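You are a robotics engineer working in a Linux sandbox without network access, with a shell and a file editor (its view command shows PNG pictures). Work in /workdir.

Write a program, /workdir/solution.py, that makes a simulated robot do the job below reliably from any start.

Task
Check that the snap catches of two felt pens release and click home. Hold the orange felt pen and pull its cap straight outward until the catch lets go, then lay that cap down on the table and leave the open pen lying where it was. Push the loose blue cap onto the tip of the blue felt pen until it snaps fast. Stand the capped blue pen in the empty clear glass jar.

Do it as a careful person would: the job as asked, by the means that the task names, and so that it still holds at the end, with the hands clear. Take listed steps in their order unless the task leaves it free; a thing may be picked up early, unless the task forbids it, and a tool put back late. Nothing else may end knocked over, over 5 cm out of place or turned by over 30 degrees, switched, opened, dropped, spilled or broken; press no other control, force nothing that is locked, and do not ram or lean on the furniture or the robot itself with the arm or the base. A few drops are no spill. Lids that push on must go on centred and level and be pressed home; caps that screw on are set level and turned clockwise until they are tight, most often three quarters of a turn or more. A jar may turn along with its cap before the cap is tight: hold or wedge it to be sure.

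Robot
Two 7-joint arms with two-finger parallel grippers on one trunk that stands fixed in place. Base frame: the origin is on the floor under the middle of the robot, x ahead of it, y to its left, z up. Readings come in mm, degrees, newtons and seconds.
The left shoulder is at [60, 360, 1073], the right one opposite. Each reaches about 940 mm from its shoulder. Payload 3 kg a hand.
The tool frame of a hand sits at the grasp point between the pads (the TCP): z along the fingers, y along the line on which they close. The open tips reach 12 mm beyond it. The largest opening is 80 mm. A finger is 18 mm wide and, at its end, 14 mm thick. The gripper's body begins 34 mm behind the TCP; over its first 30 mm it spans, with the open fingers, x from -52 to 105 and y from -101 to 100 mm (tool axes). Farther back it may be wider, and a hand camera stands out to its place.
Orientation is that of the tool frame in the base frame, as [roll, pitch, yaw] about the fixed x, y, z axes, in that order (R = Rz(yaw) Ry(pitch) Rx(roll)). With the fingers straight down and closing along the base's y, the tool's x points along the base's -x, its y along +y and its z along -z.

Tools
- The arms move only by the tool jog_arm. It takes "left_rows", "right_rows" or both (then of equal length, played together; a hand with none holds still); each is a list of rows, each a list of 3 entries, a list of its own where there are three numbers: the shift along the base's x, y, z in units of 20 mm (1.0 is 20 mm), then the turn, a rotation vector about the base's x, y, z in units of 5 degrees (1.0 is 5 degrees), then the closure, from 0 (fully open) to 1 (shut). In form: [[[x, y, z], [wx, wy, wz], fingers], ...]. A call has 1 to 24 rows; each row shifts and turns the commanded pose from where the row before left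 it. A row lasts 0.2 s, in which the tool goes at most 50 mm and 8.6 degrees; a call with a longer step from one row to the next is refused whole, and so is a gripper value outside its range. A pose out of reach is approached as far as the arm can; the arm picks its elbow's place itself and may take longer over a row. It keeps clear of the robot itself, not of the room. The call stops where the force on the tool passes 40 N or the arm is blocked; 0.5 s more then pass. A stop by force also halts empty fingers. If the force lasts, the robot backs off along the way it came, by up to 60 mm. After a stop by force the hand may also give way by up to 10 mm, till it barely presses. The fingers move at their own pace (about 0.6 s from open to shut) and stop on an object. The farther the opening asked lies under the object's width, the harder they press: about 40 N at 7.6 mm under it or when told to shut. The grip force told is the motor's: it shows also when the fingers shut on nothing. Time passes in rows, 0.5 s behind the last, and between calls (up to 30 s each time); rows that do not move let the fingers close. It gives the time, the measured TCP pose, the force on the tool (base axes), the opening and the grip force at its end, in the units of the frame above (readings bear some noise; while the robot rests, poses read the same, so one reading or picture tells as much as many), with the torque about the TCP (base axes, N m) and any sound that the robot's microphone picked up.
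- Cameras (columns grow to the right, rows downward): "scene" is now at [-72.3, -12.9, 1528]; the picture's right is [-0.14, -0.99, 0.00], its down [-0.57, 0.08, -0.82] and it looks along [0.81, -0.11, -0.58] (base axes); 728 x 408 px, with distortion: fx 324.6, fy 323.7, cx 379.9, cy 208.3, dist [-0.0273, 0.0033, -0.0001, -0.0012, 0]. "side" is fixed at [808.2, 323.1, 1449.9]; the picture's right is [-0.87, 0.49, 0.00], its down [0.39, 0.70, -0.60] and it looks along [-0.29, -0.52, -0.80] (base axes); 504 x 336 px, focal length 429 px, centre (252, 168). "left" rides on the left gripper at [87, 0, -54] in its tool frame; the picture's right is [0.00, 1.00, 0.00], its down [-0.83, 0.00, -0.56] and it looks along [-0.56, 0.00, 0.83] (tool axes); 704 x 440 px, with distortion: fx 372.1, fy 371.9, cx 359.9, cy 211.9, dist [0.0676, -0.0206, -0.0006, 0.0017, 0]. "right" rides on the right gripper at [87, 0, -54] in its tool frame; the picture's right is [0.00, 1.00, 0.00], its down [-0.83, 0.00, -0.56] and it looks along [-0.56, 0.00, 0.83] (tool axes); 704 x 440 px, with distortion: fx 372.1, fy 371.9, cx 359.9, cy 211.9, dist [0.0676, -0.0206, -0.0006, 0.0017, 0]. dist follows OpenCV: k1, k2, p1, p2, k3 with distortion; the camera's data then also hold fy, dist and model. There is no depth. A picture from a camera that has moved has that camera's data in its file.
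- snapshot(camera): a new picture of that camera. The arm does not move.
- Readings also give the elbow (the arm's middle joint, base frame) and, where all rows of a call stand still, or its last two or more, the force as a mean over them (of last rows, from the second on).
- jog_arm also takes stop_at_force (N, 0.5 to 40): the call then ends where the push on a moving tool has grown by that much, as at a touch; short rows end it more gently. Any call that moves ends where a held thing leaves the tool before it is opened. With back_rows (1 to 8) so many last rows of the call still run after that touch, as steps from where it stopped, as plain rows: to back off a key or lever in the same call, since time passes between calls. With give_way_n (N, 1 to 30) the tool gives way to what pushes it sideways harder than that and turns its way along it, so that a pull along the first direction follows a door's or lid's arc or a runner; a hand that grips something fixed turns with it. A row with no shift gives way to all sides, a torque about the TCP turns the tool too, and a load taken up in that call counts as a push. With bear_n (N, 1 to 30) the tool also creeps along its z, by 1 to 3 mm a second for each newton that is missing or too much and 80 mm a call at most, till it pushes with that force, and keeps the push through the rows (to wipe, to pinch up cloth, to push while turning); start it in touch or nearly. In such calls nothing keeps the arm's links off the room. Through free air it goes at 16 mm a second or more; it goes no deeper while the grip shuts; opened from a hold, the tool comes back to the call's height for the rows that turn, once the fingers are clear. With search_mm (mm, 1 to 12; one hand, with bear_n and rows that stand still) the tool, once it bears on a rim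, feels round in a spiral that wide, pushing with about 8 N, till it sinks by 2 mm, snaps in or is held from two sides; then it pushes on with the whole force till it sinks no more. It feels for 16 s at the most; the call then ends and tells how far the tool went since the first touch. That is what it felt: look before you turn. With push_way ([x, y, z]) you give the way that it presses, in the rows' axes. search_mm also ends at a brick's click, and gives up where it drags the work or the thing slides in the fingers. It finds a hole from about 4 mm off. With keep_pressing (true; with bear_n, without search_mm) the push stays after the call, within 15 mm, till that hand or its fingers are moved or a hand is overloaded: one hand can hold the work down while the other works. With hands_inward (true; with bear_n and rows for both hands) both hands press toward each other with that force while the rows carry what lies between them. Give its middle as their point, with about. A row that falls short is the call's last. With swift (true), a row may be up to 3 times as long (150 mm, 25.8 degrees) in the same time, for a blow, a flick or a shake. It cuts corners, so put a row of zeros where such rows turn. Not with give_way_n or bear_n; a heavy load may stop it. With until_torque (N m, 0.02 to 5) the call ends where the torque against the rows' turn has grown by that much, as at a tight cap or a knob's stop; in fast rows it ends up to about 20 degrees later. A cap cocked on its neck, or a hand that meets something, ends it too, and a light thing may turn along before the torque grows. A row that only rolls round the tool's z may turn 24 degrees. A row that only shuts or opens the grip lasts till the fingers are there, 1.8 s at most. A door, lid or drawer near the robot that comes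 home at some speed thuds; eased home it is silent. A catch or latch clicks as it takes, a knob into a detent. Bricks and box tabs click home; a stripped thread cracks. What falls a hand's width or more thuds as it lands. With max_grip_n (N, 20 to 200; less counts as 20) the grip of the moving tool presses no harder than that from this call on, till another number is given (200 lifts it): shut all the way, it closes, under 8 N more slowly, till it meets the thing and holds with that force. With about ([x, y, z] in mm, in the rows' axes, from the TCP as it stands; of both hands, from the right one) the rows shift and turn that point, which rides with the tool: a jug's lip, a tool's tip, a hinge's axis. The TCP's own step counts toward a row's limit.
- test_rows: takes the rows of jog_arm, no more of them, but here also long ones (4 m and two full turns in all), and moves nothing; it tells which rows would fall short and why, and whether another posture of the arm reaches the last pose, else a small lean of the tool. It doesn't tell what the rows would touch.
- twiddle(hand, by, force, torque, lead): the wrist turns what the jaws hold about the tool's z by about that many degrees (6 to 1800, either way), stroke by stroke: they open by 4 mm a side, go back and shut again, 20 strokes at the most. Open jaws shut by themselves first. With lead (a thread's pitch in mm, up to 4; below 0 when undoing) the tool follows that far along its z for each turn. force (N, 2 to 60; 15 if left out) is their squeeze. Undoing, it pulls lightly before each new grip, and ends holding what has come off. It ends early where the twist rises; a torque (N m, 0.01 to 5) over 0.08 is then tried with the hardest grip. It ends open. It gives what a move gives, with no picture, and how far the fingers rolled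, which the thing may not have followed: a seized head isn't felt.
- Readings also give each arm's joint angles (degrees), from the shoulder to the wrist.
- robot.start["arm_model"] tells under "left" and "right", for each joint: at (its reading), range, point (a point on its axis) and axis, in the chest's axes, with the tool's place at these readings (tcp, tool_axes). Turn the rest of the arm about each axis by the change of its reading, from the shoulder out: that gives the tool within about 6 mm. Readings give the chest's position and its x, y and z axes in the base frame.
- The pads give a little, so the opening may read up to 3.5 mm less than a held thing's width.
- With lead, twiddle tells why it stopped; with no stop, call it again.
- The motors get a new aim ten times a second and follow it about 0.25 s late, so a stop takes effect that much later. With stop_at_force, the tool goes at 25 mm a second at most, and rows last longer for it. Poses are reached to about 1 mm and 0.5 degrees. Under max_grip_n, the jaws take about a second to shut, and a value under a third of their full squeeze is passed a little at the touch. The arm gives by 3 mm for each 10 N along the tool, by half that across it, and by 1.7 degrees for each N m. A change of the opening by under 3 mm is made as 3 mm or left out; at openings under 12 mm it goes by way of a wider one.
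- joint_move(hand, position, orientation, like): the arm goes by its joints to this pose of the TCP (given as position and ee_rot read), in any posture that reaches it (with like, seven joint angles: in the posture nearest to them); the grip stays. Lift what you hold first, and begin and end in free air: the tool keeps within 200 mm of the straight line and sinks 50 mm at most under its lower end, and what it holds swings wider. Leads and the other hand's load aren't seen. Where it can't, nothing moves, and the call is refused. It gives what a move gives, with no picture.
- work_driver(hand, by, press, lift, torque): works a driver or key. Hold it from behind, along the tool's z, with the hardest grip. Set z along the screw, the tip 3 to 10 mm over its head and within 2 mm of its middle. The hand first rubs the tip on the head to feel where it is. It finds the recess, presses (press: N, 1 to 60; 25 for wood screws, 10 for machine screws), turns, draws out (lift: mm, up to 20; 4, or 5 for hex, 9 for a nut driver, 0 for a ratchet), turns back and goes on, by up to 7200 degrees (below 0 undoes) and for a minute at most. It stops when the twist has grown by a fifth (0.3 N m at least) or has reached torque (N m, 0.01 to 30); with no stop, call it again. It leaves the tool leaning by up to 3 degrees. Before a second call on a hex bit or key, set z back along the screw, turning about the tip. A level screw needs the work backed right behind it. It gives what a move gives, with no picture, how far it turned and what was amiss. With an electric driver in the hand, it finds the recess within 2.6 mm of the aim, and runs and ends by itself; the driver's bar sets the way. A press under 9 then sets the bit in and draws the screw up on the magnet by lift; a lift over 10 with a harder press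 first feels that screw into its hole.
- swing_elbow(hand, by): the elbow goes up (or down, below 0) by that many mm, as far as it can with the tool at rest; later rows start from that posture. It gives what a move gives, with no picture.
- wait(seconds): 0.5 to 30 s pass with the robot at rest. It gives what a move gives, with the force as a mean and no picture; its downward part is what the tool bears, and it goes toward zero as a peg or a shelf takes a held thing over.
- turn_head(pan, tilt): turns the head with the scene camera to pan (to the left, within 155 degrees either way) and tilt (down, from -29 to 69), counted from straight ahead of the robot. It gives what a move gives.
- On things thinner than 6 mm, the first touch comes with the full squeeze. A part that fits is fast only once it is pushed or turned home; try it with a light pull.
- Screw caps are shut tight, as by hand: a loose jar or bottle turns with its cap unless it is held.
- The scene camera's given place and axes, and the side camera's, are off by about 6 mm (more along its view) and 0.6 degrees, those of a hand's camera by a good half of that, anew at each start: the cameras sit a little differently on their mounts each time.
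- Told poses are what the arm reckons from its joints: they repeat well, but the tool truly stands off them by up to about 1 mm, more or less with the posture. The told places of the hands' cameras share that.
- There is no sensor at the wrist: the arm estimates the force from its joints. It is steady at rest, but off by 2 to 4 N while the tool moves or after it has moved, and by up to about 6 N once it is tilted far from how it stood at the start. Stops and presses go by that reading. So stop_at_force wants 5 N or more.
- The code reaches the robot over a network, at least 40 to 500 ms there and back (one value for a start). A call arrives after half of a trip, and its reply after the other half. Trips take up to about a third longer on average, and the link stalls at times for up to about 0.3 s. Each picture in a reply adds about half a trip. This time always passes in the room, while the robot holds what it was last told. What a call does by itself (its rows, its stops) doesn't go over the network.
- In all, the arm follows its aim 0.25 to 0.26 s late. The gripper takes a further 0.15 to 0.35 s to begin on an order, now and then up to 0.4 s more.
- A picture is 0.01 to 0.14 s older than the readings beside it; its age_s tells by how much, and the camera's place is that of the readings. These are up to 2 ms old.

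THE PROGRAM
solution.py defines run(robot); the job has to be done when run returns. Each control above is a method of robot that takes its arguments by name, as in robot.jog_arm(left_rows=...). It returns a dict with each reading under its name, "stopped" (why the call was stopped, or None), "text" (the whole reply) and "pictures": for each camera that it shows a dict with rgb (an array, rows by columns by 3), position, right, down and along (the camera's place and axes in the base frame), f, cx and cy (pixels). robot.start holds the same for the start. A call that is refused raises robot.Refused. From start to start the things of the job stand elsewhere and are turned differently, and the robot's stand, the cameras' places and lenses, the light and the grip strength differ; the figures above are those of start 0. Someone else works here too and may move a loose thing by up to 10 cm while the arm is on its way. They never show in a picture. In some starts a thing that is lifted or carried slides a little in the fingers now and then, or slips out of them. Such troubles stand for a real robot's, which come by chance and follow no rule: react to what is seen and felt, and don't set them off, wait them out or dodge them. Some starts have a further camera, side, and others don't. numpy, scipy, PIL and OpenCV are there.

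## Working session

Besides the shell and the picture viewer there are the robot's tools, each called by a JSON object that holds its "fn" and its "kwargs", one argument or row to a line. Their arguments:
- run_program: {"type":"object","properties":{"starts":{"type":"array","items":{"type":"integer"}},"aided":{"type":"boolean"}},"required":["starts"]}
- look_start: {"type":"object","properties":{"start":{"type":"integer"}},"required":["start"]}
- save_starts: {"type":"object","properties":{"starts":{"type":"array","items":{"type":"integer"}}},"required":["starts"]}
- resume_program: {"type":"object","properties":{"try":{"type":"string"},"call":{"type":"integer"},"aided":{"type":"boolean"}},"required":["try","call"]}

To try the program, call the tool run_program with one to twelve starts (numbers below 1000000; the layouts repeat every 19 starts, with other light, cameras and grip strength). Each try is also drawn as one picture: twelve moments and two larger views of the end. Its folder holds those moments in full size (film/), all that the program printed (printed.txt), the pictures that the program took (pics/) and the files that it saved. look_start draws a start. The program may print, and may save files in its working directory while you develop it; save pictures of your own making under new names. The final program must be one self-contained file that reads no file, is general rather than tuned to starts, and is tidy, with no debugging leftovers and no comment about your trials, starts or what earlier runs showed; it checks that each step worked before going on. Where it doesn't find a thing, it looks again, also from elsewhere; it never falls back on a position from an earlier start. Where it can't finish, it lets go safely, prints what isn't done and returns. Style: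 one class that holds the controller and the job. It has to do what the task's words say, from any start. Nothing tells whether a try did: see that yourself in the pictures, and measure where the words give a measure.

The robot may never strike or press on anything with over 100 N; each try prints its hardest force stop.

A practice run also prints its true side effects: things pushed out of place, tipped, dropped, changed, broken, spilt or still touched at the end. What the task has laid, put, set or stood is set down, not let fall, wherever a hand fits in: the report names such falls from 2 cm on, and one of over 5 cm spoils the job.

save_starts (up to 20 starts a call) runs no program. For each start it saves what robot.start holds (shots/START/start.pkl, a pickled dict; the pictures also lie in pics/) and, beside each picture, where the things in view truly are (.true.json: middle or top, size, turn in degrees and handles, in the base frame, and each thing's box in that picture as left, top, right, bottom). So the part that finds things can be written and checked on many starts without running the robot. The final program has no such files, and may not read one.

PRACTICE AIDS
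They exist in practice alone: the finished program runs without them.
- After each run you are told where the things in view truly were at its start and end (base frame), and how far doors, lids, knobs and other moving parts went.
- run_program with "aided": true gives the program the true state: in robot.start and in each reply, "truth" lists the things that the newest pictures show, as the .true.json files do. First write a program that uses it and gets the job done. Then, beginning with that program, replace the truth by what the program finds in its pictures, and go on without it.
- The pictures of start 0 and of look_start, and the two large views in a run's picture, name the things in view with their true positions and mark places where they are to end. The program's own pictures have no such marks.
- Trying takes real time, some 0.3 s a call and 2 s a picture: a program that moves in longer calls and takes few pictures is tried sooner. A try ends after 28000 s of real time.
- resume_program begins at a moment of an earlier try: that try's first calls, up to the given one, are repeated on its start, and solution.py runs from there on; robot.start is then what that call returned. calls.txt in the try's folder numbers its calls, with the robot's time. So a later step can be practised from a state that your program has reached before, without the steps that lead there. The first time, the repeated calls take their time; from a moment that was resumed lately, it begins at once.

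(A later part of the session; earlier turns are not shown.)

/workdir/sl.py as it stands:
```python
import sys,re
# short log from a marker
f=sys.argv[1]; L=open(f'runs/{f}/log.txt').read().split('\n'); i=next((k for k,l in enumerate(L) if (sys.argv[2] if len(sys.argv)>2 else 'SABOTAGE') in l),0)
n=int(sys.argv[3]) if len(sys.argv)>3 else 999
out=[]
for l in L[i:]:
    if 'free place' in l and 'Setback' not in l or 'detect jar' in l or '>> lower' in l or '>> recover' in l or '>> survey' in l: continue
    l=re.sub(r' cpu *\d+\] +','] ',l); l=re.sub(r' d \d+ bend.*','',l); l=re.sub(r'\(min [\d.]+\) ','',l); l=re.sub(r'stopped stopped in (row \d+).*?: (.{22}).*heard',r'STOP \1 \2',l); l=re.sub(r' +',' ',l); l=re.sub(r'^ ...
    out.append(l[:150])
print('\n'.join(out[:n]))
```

View /workdir/m.png

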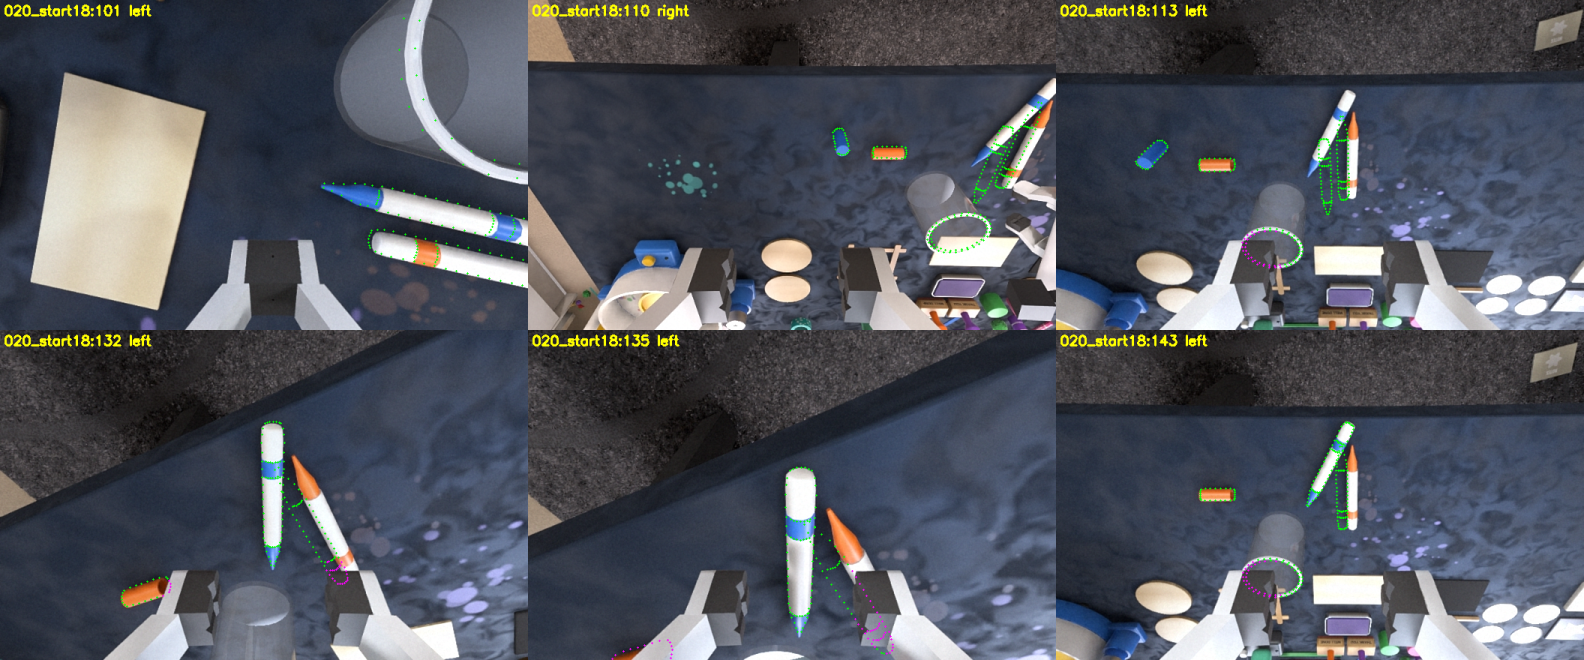

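View /workdir/m1.png

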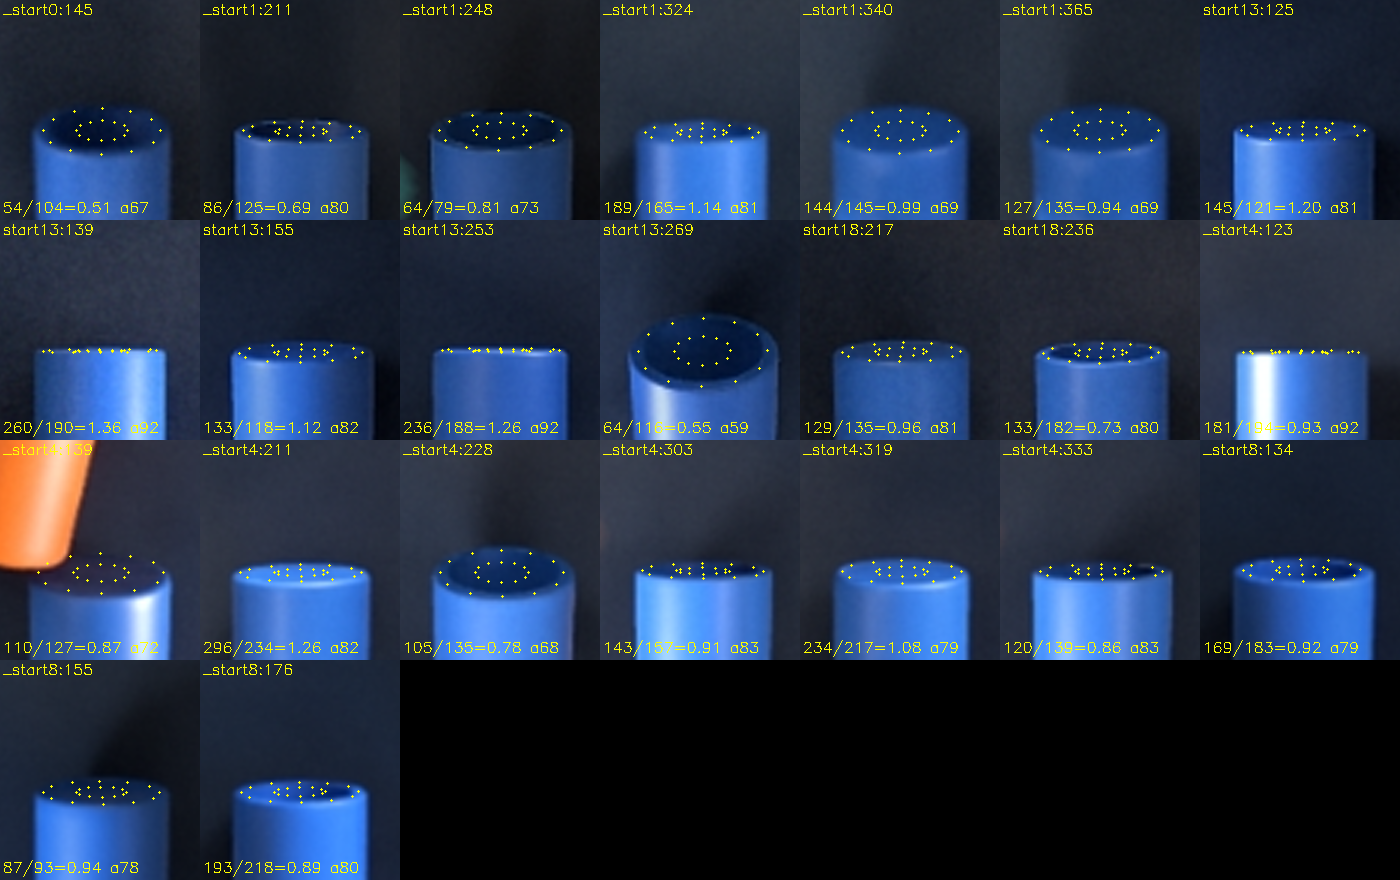

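```bash
cd /workdir; python3 sl.py 020_start18 "blue pen slipped" 45; echo; python3 sl.py 020_start1 "blue cap slipped" 50 | grep -v detect; grep -n -B4 "make out" runs/020_start4/log.txt | cut -c1-190
```

```text
Setback: the blue pen slipped out of the right hand.
[#283] let go left [668.5 398.1 899.1] [-0.3, -3.0, 1.4] 
[#284] stopped None heard thud
[#284] let go right [663. 30.5 960.2] [0.1, 0.3, 1.8] 
[#292] in jar False at [629. 72.3 931.1] ax [ 0.56 -0.69 0.46]
[#292] detect blue pen 0.99 at [716.9 -51.4 727.5] ax [-0.71 -0.7 0. ]
[#292] >> stand_in_jar
[#292] >> pick right blue pen
[#296] travel right to the blue pen cost 3.0 [736. -37. 831.] z [-0. -0. -1.] x [-0.71 -0.71 0.01]
[#297] there True blue pen at [717.9 -52.6 727. ] ax [-0.72 -0.69 -0. ] table 719.5
[#299] travel right to the blue pen cost 2.4 [734. -36. 779.] z [ 0. -0. -1.] x [-0.72 -0.7 -0. ]
[#300] there True blue pen at [717.7 -52.5 727.7] ax [-0.72 -0.69 -0. ] table 719.3
[#304] seized right 12.5 39.5 off [ 0.2 -0. -0.4 0.2 0.3 0.1]
[#306] inspect right blue pen sup 0.96 change [-0.1 0.5 0.1 -0. -0.3 0.4] at [717.4 -52.9 772.8] ax [-0.72 -0.69 -0. ]
[#306] >> hand_over blue pen end
[#306] >> meet right
[#310] travel right to meet the other cost 3.4 [682. 10. 804.] z [-0.18 0.81 -0.55] x [-0.34 0.47 0.81]
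[#312] travel left to the other's blue pen cost 1.6 [634. 82. 914.] z [ 0.34 -0.48 -0.81] x [-0.18 0.81 -0.55]
[#313] inspect right blue pen sup 1.00 change [-0.1 -0.1 0.2 0. -0.2 -0.1] at [673.6 24.6 818.2] ax [-0.34 0.48 0.81]
[#314] sight left [ 0.5 -0.5 0.6 1.7 0.4 0.4] at [674. 25. 818.3] ax [-0.33 0.46 0.83]
[#316] sight left [ 0.4 -1.6 1.4 1.7 0.5 0.4] at [673.7 24.9 818.7] ax [-0.33 0.45 0.83]
[#320] seized left 16.1 39.6 off [ 0.4 0.3 0.5 -0.2 -0.1 0.1]
[#320] let go right [682. 9.5 803.8] [1.9, 0.3, 2.2] [676.6 33.9 787.3]
[#323] inspect left blue pen sup 0.96 change [ 0.3 -0.1 -0.7 0.2 0.3 -0. ] at [673.6 25.5 819.4] ax [-0.33 0.45 0.83]
[#327] travel left to set the blue pen down cost 0.0 [747. 112. 959.] z [-0. -0. -1.] x [-0.76 0.64 0. ]
[#328] inspect left blue pen sup 0.93 change [ 0.1 0. -0.1 -0.1 -0.1 0. ] at [746.9 111.9 897.7] ax [ 0. -0. 1.]
[#328] there True jar at [742.9 112.9 765.1] ax [-0. 0. 1.] table 720.0
[#330] inspect left blue pen sup 0.89 change [ 0.1 -0. -0.1 -0. -0. 0. ] at [742.9 113.9 885.2] ax [-0. 0. 1.]
[#330] there True jar at [742.1 113.5 766.9] ax [-0. 0. 1.] table 720.0
[#332] inspect left blue pen sup 0.90 change [-0.2 -0. 0.3 -0.1 0.1 0. ] at [742.2 112.5 851.5] ax [-0. -0. 1.]
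[#332] there True jar at [742.1 113.4 767.1] ax [-0. 0. 1.] table 720.0
[#334] inspect left blue pen sup 0.90 change [ 0. 0. -0. 0. -0. -0.] at [742. 113.3 812.8] ax [-0. -0. 1.]
[#334] there True jar at [742.1 113.5 766.3] ax [-0. 0. 1.] table 720.0
[#337] STOP row 14 the force on the tool None
[#337] let go left [743. 113.6 849.4] [1.2, -3.0, 0.6] [742.8 113.7 820.1]
[#339] >> check_result
[#345] detect orange pen 1.0 at [695.2 210. 727.2] ax [-0.99 -0.12 0. ]
[#345] detect orange cap 0.78 at [1095.1 187.9 729.1] ax [ 1. 0. -0.]
[#345] in jar True at [752. 118.4 786.3] ax [-0.08 -0.02 1. ]
[#351] detect orange cap 0.39 at [1059. 186.2 740. ] ax [0. 0. 1.]
[#357] detect orange cap 0.37 at [653. 206.3 740.3] ax [0. 0. 1.]
[#363] detect orange cap 0.27 at [893.6 98.6 727.5] ax [-0.96 0.28 0. ]
[#369] detect orange cap 0.27 at [893.6 98.6 727.5] ax [-0.96 0.28 0. ]
Setback: not everything is where it belongs.
[#369] let go left [ 465.6 155.8 1013.3] [-1.7, -0.6, 0.1] 

Setback: the blue cap slipped out of the right hand.
[#219] let go right [ 720.7 -276.5 788.5] [0.7, -1.2, -2.3] 
[#221] >> unload left
[#221] >> put_down left
[#223] travel left to set the blue pen down cost 1.9 [729. 15. 779.] z [ 0.01 0.01 -1. ] x [0.5 0.87 0.01]
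[#224] inspect left blue pen sup 0.77 change [-0.3 -0. -0.4 -0. -0.5 0. ] at [719.4 -0.7 773.2] ax [-0.5 -0.87 0.01]
[#227] STOP row 11 the force on the tool None
[#227] let go left [730.5 15.2 732.7] [-1.4, 0.8, -0.1] [705.2 -27.8 726.7]
[#230] there True blue pen at [721.2 0.6 726.2] ax [-0.5 -0.86 -0. ] table 719.1
[#242] >> push_cap_on
[#242] >> pick right blue cap
[#244] travel right to the blue cap cost 11.8 [ 780. -253. 831.] z [-0.16 -0.05 -0.99] x [-0.94 -0.3 0.17]
[#245] there True blue cap at [ 752.7 -258.3 725.6] ax [ 0.95 0.31 -0. ] table 719.2
[#247] travel right to the blue cap cost 11.6 [ 769. -254. 778.] z [-0.16 -0.06 -0.99] x [-0.94 -0.3 0.17]
[#248] there True blue cap at [ 752.9 -257.3 726.1] ax [0.95 0.31 0. ] table 719.2
[#248] mouth
[#252] seized right 15.1 29.9 off [ 0. 0.6 -0.3 0.1 0.1 -0. ]
[#254] inspect right blue cap sup 0.84 change [-0.2 -0.1 -2.3 0. -0.7 -0.1] at [ 752.6 -257. 773.4] ax [0.95 0.31 0.01]
[#254] >> pick left blue pen
[#256] travel left to the blue pen cost 4.5 [732. 13. 831.] z [ 0. -0. -1.] x [ 0.51 0.86 -0. ]
[#257] there True blue pen at [720.6 0.6 725.6] ax [-0.51 -0.86 0. ] table 719.2
[#259] travel left to the blue pen cost 3.4 [729. 14. 778.] z [ 0. 0. -1.] x [0.5 0.86 0. ]
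[#260] there True blue pen at [720.6 0.6 725.7] ax [-0.51 -0.86 0. ] table 718.6
[#264] seized left 12.5 29.9 off [ 0.4 -0.6 0. 0. 0.2 0. ]
[#266] inspect left blue pen sup 0.76 change [-0.3 -0.2 -1.2 -0. -0.7 -0. ] at [720. 0.4 771.3] ax [-0.5 -0.86 0.01]
[#266] >> meet left
[#268] travel left to meet the other cost 2.9 [664. 9. 841.] z [-0.16 -0.81 -0.57] x [-0.9 0.35 -0.25]
[#270] travel right to the other's blue pen cost 1.4 [785. -46. 877.] z [ 0.25 0.66 -0.71] x [-0.97 0.22 -0.13]
[#271] inspect left blue pen sup 0.74 change [-0.2 -0.1 -1.2 -0. -1.1 0. ] at [676.8 -0.7 842.4] ax [ 0.91 -0.33 0.27]
[#272] inspect right blue cap sup 0.89 change [ 0. 0.2 -0.1 -0. -0.1 0.1] at [778.5 -40.9 871.6] ax [ 0.9 -0.34 0.26]
Setback: the right hand's camera can't make out the blue pen.
[#272] >> push_cap_on
[#272] >> meet left
[#276] travel left to meet the other cost 3.1 [658. -19. 842.] z [-0.09 -0.81 -0.57] x [-0.95 0.25 -0.2 ]
[#278] travel right to the other's blue pen cost 1.5 [786. -59. 872.] z [ 0.12 0.8 -0.58] x [-0.99 0.07 -0.11]
[#279] inspect left blue pen sup 0.89 change [-0.6 0.3 -2.5 0. -2.6 -0.3] at [672.6 -26. 843.1] ax [ 0.95 -0.18 0.24]
[#280] inspect right blue cap sup 0.95 change [-0. -0. -1.2 -0. 2. 0. ] at [778.9 -53.3 867.7] ax [ 0.96 -0.19 0.2 ]
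Setback: the right hand's camera can't make out the blue pen.
[#280] >> push_cap_on
[#280] >> meet left
[#284] travel left to meet the other cost 3.3 [658. 13. 847.] z [-0.13 -0.8 -0.59] x [-0.93 0.31 -0.22]
[#286] travel right to the other's blue pen cost 1.8 [784. -30. 883.] z [ 0.21 0.79 -0.57] x [-0.98 0.13 -0.18]
[#287] inspect left blue pen sup 0.85 change [ 0.4 0.2 0.5 0. -0.6 -0.2] at [671.8 4.4 847.4] ax [ 0.94 -0.23 0.27]
[#288] inspect right blue cap sup 0.95 change [-0.1 -0. -1.5 -0. 3. 0. ] at [776.5 -23.9 878.5] ax [ 0.95 -0.21 0.23]
Setback: the right hand's camera can't make out the blue pen.
[#288] >> unload left
[#288] >> put_down left
193-[ 318.2 #253 cpu   35]    travel right to meet the other cost 3.9 (min 3.9) [705. -25. 846.] z [-0.24  0.84 -0.49] x [-0.97 -0.16  0.19] d 636 bend 81 q7 -9 q [ -9  60  34  81  39  57 -1
194-[ 324.5 #256 cpu   35]    travel left to the other's blue pen cost 1.2 (min 1.2) [574. -30. 873.] z [ 0.14 -0.61 -0.78] x [ 0.96  0.26 -0.04] d 477 bend 46 q7 -155 q [ -28   57   58  119
195-[ 324.5 #257 cpu   35]    inspect right blue pen sup 0.80 change [ 0.1 -0.1 -0.2  0.   0.2 -0.2] at [684.7 -21.9 845.9] ax [-0.97 -0.14  0.18]
196-[ 324.5 #258 cpu   35]    inspect left blue cap sup 0.67 change [ 0.5 -0.1 -0.6  0.  -0.2 -0. ] at [574.7 -35.3 866.7] ax [-0.97 -0.13  0.2 ]
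197:Setback: the left hand's camera can't make out the blue pen.
--
203-[ 335.0 #263 cpu   36]    travel right to meet the other cost 3.8 (min 3.8) [723. -63. 851.] z [-0.25  0.8  -0.54] x [-0.96 -0.12  0.27] d 647 bend 84 q7 -3 q [ -9  59  30  77  36  62 -1
204-[ 341.4 #266 cpu   36]    travel left to the other's blue pen cost 1.4 (min 1.4) [593. -64. 888.] z [ 0.08 -0.68 -0.73] x [ 0.96  0.24 -0.12] d 512 bend 49 q7 -156 q [ -28   67   65  112
205-[ 341.4 #267 cpu   36]    inspect right blue pen sup 0.84 change [-0.2 -0.   0.3  0.  -0.3 -0. ] at [702.2 -59.6 852.5] ax [-0.96 -0.09  0.26]
206-[ 341.4 #268 cpu   36]    inspect left blue cap sup 0.72 change [-0.1  0.   0.   0.   0.7 -0. ] at [593.4 -69.2 881.3] ax [-0.96 -0.11  0.25]
207:Setback: the left hand's camera can't make out the blue pen.
--
287-[ 447.3 #355 cpu   51]    travel right to meet the other cost 3.0 (min 3.0) [736. -43. 846.] z [-0.18  0.77 -0.61] x [-0.98 -0.1   0.17] d 649 bend 77 q7 -6 q [-12  63  39  77  23  52  -
288-[ 453.6 #358 cpu   51]    travel left to the other's blue pen cost 1.3 (min 1.3) [591. -44. 871.] z [ 0.26 -0.56 -0.79] x [0.95 0.29 0.11] d 488 bend 38 q7 -152 q [-18  51  48 114 -70   
289-[ 453.6 #359 cpu   52]    inspect right blue pen sup 0.76 change [-0.  -0.1  0.7  0.  -0.3 -0.1] at [715.6 -40.5 845.2] ax [-0.99 -0.07  0.15]
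290-[ 453.6 #360 cpu   52]    inspect left blue cap sup 1.00 change [-0.4 -0.   0.5  0.  -0.6 -0. ] at [601.7 -48.6 860.5] ax [-0.98 -0.08  0.17]
291:Setback: the left hand's camera can't make out the blue pen.
```

```bash
cd /workdir; ls; wc -l src/*; cat build.sh; cat src/a_head.py src/b_init.py
```

```text
acc.py
base.py
build.sh
c1.py
clean.py
clean_old.py
d1.py
d2.py
d3.py
ds.py
e_gone.py
e_jar.py
e_load.py
e_sight.py
e_there.py
ed1.py
ed2.py
ed3.py
ed4.py
ed5.py
exp.py
f1.py
f2.py
f3.py
lk.py
m.png
m1.png
m2.png
m3.png
mock.py
mock2.py
mont.py
moved.py
ms.py
o1.txt
o2.txt
ov.py
pics
post.py
q1.py
q2.py
runs
shots
show.py
sl.py
slips.py
solution.py
src
src_v1
src_v2
src_v3
src_v4
start0
sub.py
summ.py
t1.py
t2.py
t3.py
t4.py
t5.py
tab.py
v0.py
v1.py
  198 src/a_head.py
   84 src/b_init.py
  336 src/c_see.py
  216 src/d_move.py
  446 src/e_hands.py
  235 src/f_job.py
   26 src/y_sab.py
   66 src/z_dev.py
 1607 total
#!/bin/bash
cd /workdir
cat src/a_head.py src/b_init.py src/c_see.py src/d_move.py src/e_hands.py src/f_job.py > clean.py
if [ "$1" = dev ]; then cat clean.py src/z_dev.py $2 > solution.py; else cp clean.py solution.py; fi
python3 -c "import solution" && wc -l solution.py
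"""Uncap the orange felt pen, cap the blue one and stand it in the glass jar.

Lengths are in mm, angles in degrees, forces in N. A pose is a 4 x 4 matrix. The frame of a
pen or cap lies where the cap's mouth meets the barrel, with z toward the tip and the cap's
closed end. The jar's frame lies on the table under its middle. A step that fails raises
RuntimeError; the job then frees the hands, looks again and goes on from what it finds.
"""
import contextlib
import itertools
from functools import partial
from types import SimpleNamespace

import cv2
import numpy as np
from scipy.ndimage import map_coordinates, minimum_filter
from scipy.spatial.transform import Rotation

UP = np.array([0.0, 0.0, 1.0])
NOTHING = np.empty((0, 4))  # no spheres
FINGERS_DOWN = np.diag([-1.0, 1.0, -1.0])
HANDS = ("left", "right")
OTHER = {"left": "right", "right": "left"}
SIDE = {"left": 1.0, "right": -1.0}

# The arm: the wrist's offsets from the TCP and its greatest usable distance from the shoulder.
WRIST_BACK, WRIST_OFFSET, WRIST_REACH = 207.0, 88.0, 705.0
# The pose of a hand's camera in the tool frame.
MOUNT = np.array([[0.0, -0.8271, -0.5621, 86.6],
                  [1.0, 0.0, 0.0, 0.0],
                  [0.0, -0.5621, 0.8271, -53.0],
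                  [0.0, 0.0, 0.0, 1.0]])

# The hand as boxes (low corner, high corner) in the tool frame; a finger's y counts from its pad.
CAMERA_BOX = ((72, -17, -86), (106, 17, -48))
BODY_BOXES = (((-19, -102, -64), (19, 102, -34)), ((-27, -102, -100), (27, 102, -64)),
              ((-53, -17, -80), (-19, 17, -41)), ((19, -6, -100), (72, 6, -70)),
              ((-62, -62, -250), (62, 62, -102)))
FINGER_BOXES = (((-10.5, 8, -34), (10.5, 27, -6)), ((-8.5, 0, -6), (8.5, 14.5, 12)))
# Light-to-dark edges of a finger: from, to, the way to the dark side, number of samples.
FINGER_EDGES = (((8.8, 9.35, -4.5), (8.8, 9.35, 6), (0, -1, 0), 6),
                ((7, 8.55, -6), (-8, 8.55, -6), (0, -1, 0), 6),
                ((8.8, 14.25, -4.5), (8.8, 14.25, 6), (0, 1, 0), 3),
                ((8.8, 11.5, 9.05), (8.8, 12.8, 9.05), (0, 0, 1), 2),
                ((8.8, 7, -6.1), (8.8, 1, -6.1), (0, 0, 1), 4))
READY_OPENING = 38.0

# Stretches of each shape along its axis: from, to, radius at both ends, whether it is coloured.
BARREL = ((-95.5, -88, 5.7, 7, False), (-88, -74, 7, 7, False), (-74, -62.5, 7, 7, True),
          (-62.5, 0, 7, 7, False))
TIP = ((0, 9, 5.9, 5.9, True), (9, 21.5, 5.9, 2.6, True), (21.5, 32, 2.6, 1, True))
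CAP = ((0, 39, 7.9, 7.9, True),)
SHAPES = {"open": BARREL + TIP, "capped": BARREL + CAP, "cap": CAP}
# Places on the axis at which a shape's colours are compared with their surroundings.
PROBES = {"open": (-88, -80, -68, -56, -42, -26, -7, 5, 12),
          "capped": (-88, -80, -68, -56, -42, -26, -7, 7, 19, 31),
          "cap": (6, 15, 24, 33)}
PEN_END, TIP_END, CAP_LENGTH = -95.5, 32.0, 39.0
JAR_OUTER, JAR_INNER, JAR_HEIGHT, JAR_FLOOR = 36.0, 32.0, 85.0, 4.0

# Ways to hold a thing: places on its axis, the best of them, leans and the best lean.
# Lean 0 takes it from the side, lean 90 end-on from the cap's closed end.
HOLDS = {"barrel": (range(-82, -11, 7), -44, range(-30, 31, 10), 0),
         "side": ((15, 19, 23, 27), 21, range(-20, 31, 10), 0),
         "side, mouth in view": ((19, 23, 27), 23, range(-20, 31, 10), 10),
         "end": ((28,), 28, range(40, 91, 10), 90)}
HOPELESS = 30.0
# Ways round things: back along the fingers, up over the higher end, out to the hand's own side.
DETOURS = ((0, None, 0), (0, 0, 0), (60, None, 0), (0, 60, 0), (60, 60, 0), (0, 0, 120), (60, 60, 120),
           (0, 140, 0), (120, 140, 0), (120, 140, 200))
WIDE, NARROW = 0.2, 0.02  # berths that a hand gives to things on its way
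TOUCH, PRESS_LIMIT = 7.0, 33.0
SETBACKS = 16

# Where the hands look from: ahead of the middle of the work, to their side, up, and tipped back.
VANTAGES = ((-110, 130, 260, 0), (-70, -60, 280, 0), (0, 200, 300, 0), (-150, 280, 300, 20),
            (-120, -170, 300, 15), (-40, 330, 340, 10), (-260, 100, 300, 20))
TONES = {"blue": 0, "orange": 1, "white": 2}
TABLE_HEIGHTS = (600.0, 880.0)
HOLLOW = 0.87  # a cap's mouth is darker than this share of its rim's brightness
GRID = 4  # pixels between the rays of a picture's coarse grid


def unit(vectors):
    return vectors / np.maximum(np.linalg.norm(vectors, axis=-1, keepdims=True), 1e-9)


def across(vectors, axes):
    """The part of each vector that is square to its unit axis."""
    return vectors - np.sum(vectors * axes, axis=-1, keepdims=True) * axes


def turn(axis, degrees):
    """Rotation matrices about one axis, shaped like the angles."""
    vectors = np.multiply.outer(np.asarray(degrees, float), np.asarray(axis, float))
    matrices = Rotation.from_rotvec(vectors.reshape(-1, 3), degrees=True).as_matrix()
    return matrices.reshape(vectors.shape + (3,))


def swing(start, end):
    """The smallest rotation that takes one unit vector to another."""
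    normal = np.cross(start, end)
    return turn(unit(normal), np.degrees(np.arctan2(np.linalg.norm(normal), start @ end)))


def pose_of(rotation=np.eye(3), position=(0.0, 0.0, 0.0)):
    poses = np.zeros(np.broadcast_shapes(np.shape(rotation)[:-2], np.shape(position)[:-1]) + (4, 4))
    poses[..., :3, :3], poses[..., :3, 3], poses[..., 3, 3] = rotation, position, 1.0
    return poses


def shifted(poses, shift):
    return pose_of(poses[..., :3, :3], poses[..., :3, 3] + shift)


def along(distance):
    """The pose that lies so far along z."""
    return pose_of(position=np.multiply.outer(distance, UP))


def carry(poses, points):
    """Points of a frame, as seen from the frame that the poses are given in."""
    return np.atleast_2d(points) @ np.swapaxes(poses[..., :3, :3], -1, -2) + poses[..., None, :3, 3]


def lying(position, heading):
    """The pose of a thing whose axis lies level, with x down."""
    return pose_of(turn(UP, heading) @ turn((0, 1, 0), 90), position)


def reversed_cap(pose):
    """The pose of a lying cap with its ends swapped."""
    return pose @ along(CAP_LENGTH) @ pose_of(turn((1, 0, 0), 180))


def combinations(*values):
    return np.array(list(itertools.product(*values)), float).T


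def outward(limit, step):
    """Evenly spaced values around zero, the smallest first."""
    return sorted(range(-limit, limit + 1, step), key=abs)


def leg(start, end):
    """The shift and the rotation vector that lead from one pose to another."""
    rotation = Rotation.from_matrix(end[:3, :3] @ start[:3, :3].T)
    return np.concatenate([end[:3, 3] - start[:3, 3], rotation.as_rotvec(degrees=True)])


def blend(start, end, long_way):
    """Poses from one to another: z swings the short way while the tool rolls about it."""
    tilt = Rotation.from_matrix(swing(start[:3, 2], end[:3, 2])).as_rotvec(degrees=True)
    rest = (turn(tilt, 1.0) @ start[:3, :3]).T @ end[:3, :3]
    roll = np.degrees(np.arctan2(rest[1, 0], rest[0, 0]))
    roll -= np.copysign(360, roll) * long_way
    shares = np.linspace(0, 1, int(max(abs(roll), np.linalg.norm(tilt)) / 39) + 2)
    return pose_of(turn(tilt, shares) @ start[:3, :3] @ turn(UP, roll * shares),
                   start[:3, 3] + np.outer(shares, end[:3, 3] - start[:3, 3]))


def follow(pose, legs):
    """Closely spaced poses along legs."""
    poses = [pose]
    for shift, twist in np.reshape(legs, (-1, 2, 3)):
        count = int(max(np.linalg.norm(shift) / 12, np.linalg.norm(twist) / 5)) + 1
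        shares = np.linspace(0, 1, count + 1)[1:]
        poses.extend(pose_of(turn(twist, shares) @ poses[-1][:3, :3],
                             poses[-1][:3, 3] + np.outer(shares, shift)))
    return np.array(poses)


def sphere_gap(poses, boxes, spheres):
    """The least gap between boxes that ride on each pose and fixed spheres."""
    local, gaps = carry(np.linalg.inv(poses), spheres[:, :3]), np.inf
    for low, high in boxes:
        outside = np.maximum(np.maximum(low - local, local - high), 0)
        distances = np.linalg.norm(outside, axis=-1) - spheres[:, 3]
        gaps = np.minimum(gaps, distances.min(axis=-1, initial=np.inf))
    return gaps


def box_gap(poses, boxes, fixed):
    """A lower bound of the gap between boxes that ride on each pose and fixed boxes."""
    own = np.swapaxes(poses[..., :3, :3], -1, -2)
    crossed = unit(np.cross(np.eye(3)[:, None], own[..., None, :, :])).reshape(own.shape[:-2] + (9, 3))
    axes = np.swapaxes(np.concatenate([np.broadcast_to(np.eye(3), own.shape), own, crossed], -2), -1, -2)
    centres = carry(poses, boxes.mean(axis=1)) @ axes
    extents = (boxes[:, 1] - boxes[:, 0]) / 2 @ np.abs(own @ axes)
    gaps = np.inf
    for low, high in fixed:
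        apart = np.abs(centres - ((high + low) / 2 @ axes)[..., None, :]) - extents
        apart -= ((high - low) / 2 @ np.abs(axes))[..., None, :]
        gaps = np.minimum(gaps, apart.max(axis=-1).min(axis=-1))
    return gaps


class PenJob:
    """Controller for the two arms and the job that they do."""

    def __init__(self, robot):
        self.robot = robot
        self.pose, self.reading, self.sounds = {}, None, ""
        self.note(robot.start)
        chest = pose_of(np.transpose(robot.start["chest axes"]), robot.start["chest position"])
        self.shoulder = {hand: carry(chest, robot.start["arm_model"][hand]["point"][1])[0]
                         for hand in HANDS}
        self.closure = {hand: max(0.0, 1 - self.opening(hand) / 80) for hand in HANDS}
        self.stuck, self.dead_ends = None, []
        self.mount = dict.fromkeys(HANDS, MOUNT)
        self.load = dict.fromkeys(HANDS)
        self.random = np.random.default_rng(0)
        self.table = min(self.pose[hand][2, 3] for hand in HANDS) - 150
        self.middle = self.home = None
        self.views, self.far_end = [], HOLLOW
        self.things = {
            name: SimpleNamespace(name=name, colour=colour, shape=shape, pose=None, hold=None,
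                                  found=False, placed=False)
            for name, colour, shape in (("jar", "white", "jar"),
                                        ("orange pen", "orange", "capped"), ("blue pen", "blue", "open"),
                                        ("orange cap", "orange", "cap"), ("blue cap", "blue", "cap"))}

    # ------------------------------------------------------------------ what is known

    def note(self, reading):
        self.reading = reading
        self.sounds += str(reading.get("heard") or "")
        for hand in HANDS:
            rotation = Rotation.from_euler("xyz", reading[f"{hand}_ee_rot"], degrees=True)
            self.pose[hand] = pose_of(rotation.as_matrix(), reading[f"{hand}_position"])

    def opening(self, hand):
        return self.reading[f"{hand}_opening"]

    def felt(self, hand):
        """The force that the other hand puts on this one, from both arms' readings."""
        return np.subtract(self.reading[f"{hand}_contact_force"],
                           self.reading[f"{OTHER[hand]}_contact_force"]) / 2

    def holder(self, thing):
        return next((hand for hand in HANDS if self.load[hand] is thing), None)

    def held_pose(self, hand):
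        return self.pose[hand] @ np.linalg.inv(self.load[hand].hold)

    def unite(self, pen, cap, keeper):
        """Takes note that a cap is on its pen; the hand on one of the two, the keeper, has both."""
        hand = self.holder(keeper) or self.holder(pen) or self.holder(cap)
        if hand:
            pen.hold = self.load[hand].hold
        pen.shape, self.load = "capped", {each: pen if each == hand else None for each in HANDS}

    def resting(self):
        """The things that are neither in a hand nor part of a capped pen."""
        return [thing for thing in self.things.values() if not self.holder(thing)
                and (thing.shape != "cap" or self.things[f"{thing.colour} pen"].shape == "open")]

    @staticmethod
    def boxes(opening):
        """The hand's boxes: the camera first, the two fingertips last."""
        fingers = [np.sort((np.array(box) + (0, opening / 2, 0)) * (1, side, 1), axis=0)
                   for box in FINGER_BOXES for side in (1, -1)]
        return np.array([CAMERA_BOX, *BODY_BOXES, *fingers], float)

    def spheres(self, thing, pose):
        """A thing as spheres: x, y, z and radius."""
        if thing.shape == "jar":
            ring = turn(UP, np.arange(0, 360, 10))[..., 0] * (JAR_OUTER - 2)
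            points = np.vstack([ring + height * UP for height in (8, 33, 58, JAR_HEIGHT - 2)])
            return np.column_stack([carry(pose, points), np.full(len(points), 2.5)])
        stretches = SHAPES[thing.shape]
        places = np.arange(stretches[0][0] + 5, stretches[-1][1] - 2, 6.0)
        return np.column_stack([carry(pose, np.outer(places, UP)), self.radius(thing.shape, places)[0]])

    def obstacles(self):
        return np.vstack([NOTHING] + [self.spheres(thing, thing.pose)
                                      for thing in self.resting() if thing.found])

    def cargo(self, hand):
        """The spheres of what a hand holds, in its tool frame; None stands for any empty hand."""
        thing = self.load.get(hand)
        return self.spheres(thing, np.linalg.inv(thing.hold)) if thing else NOTHING
```

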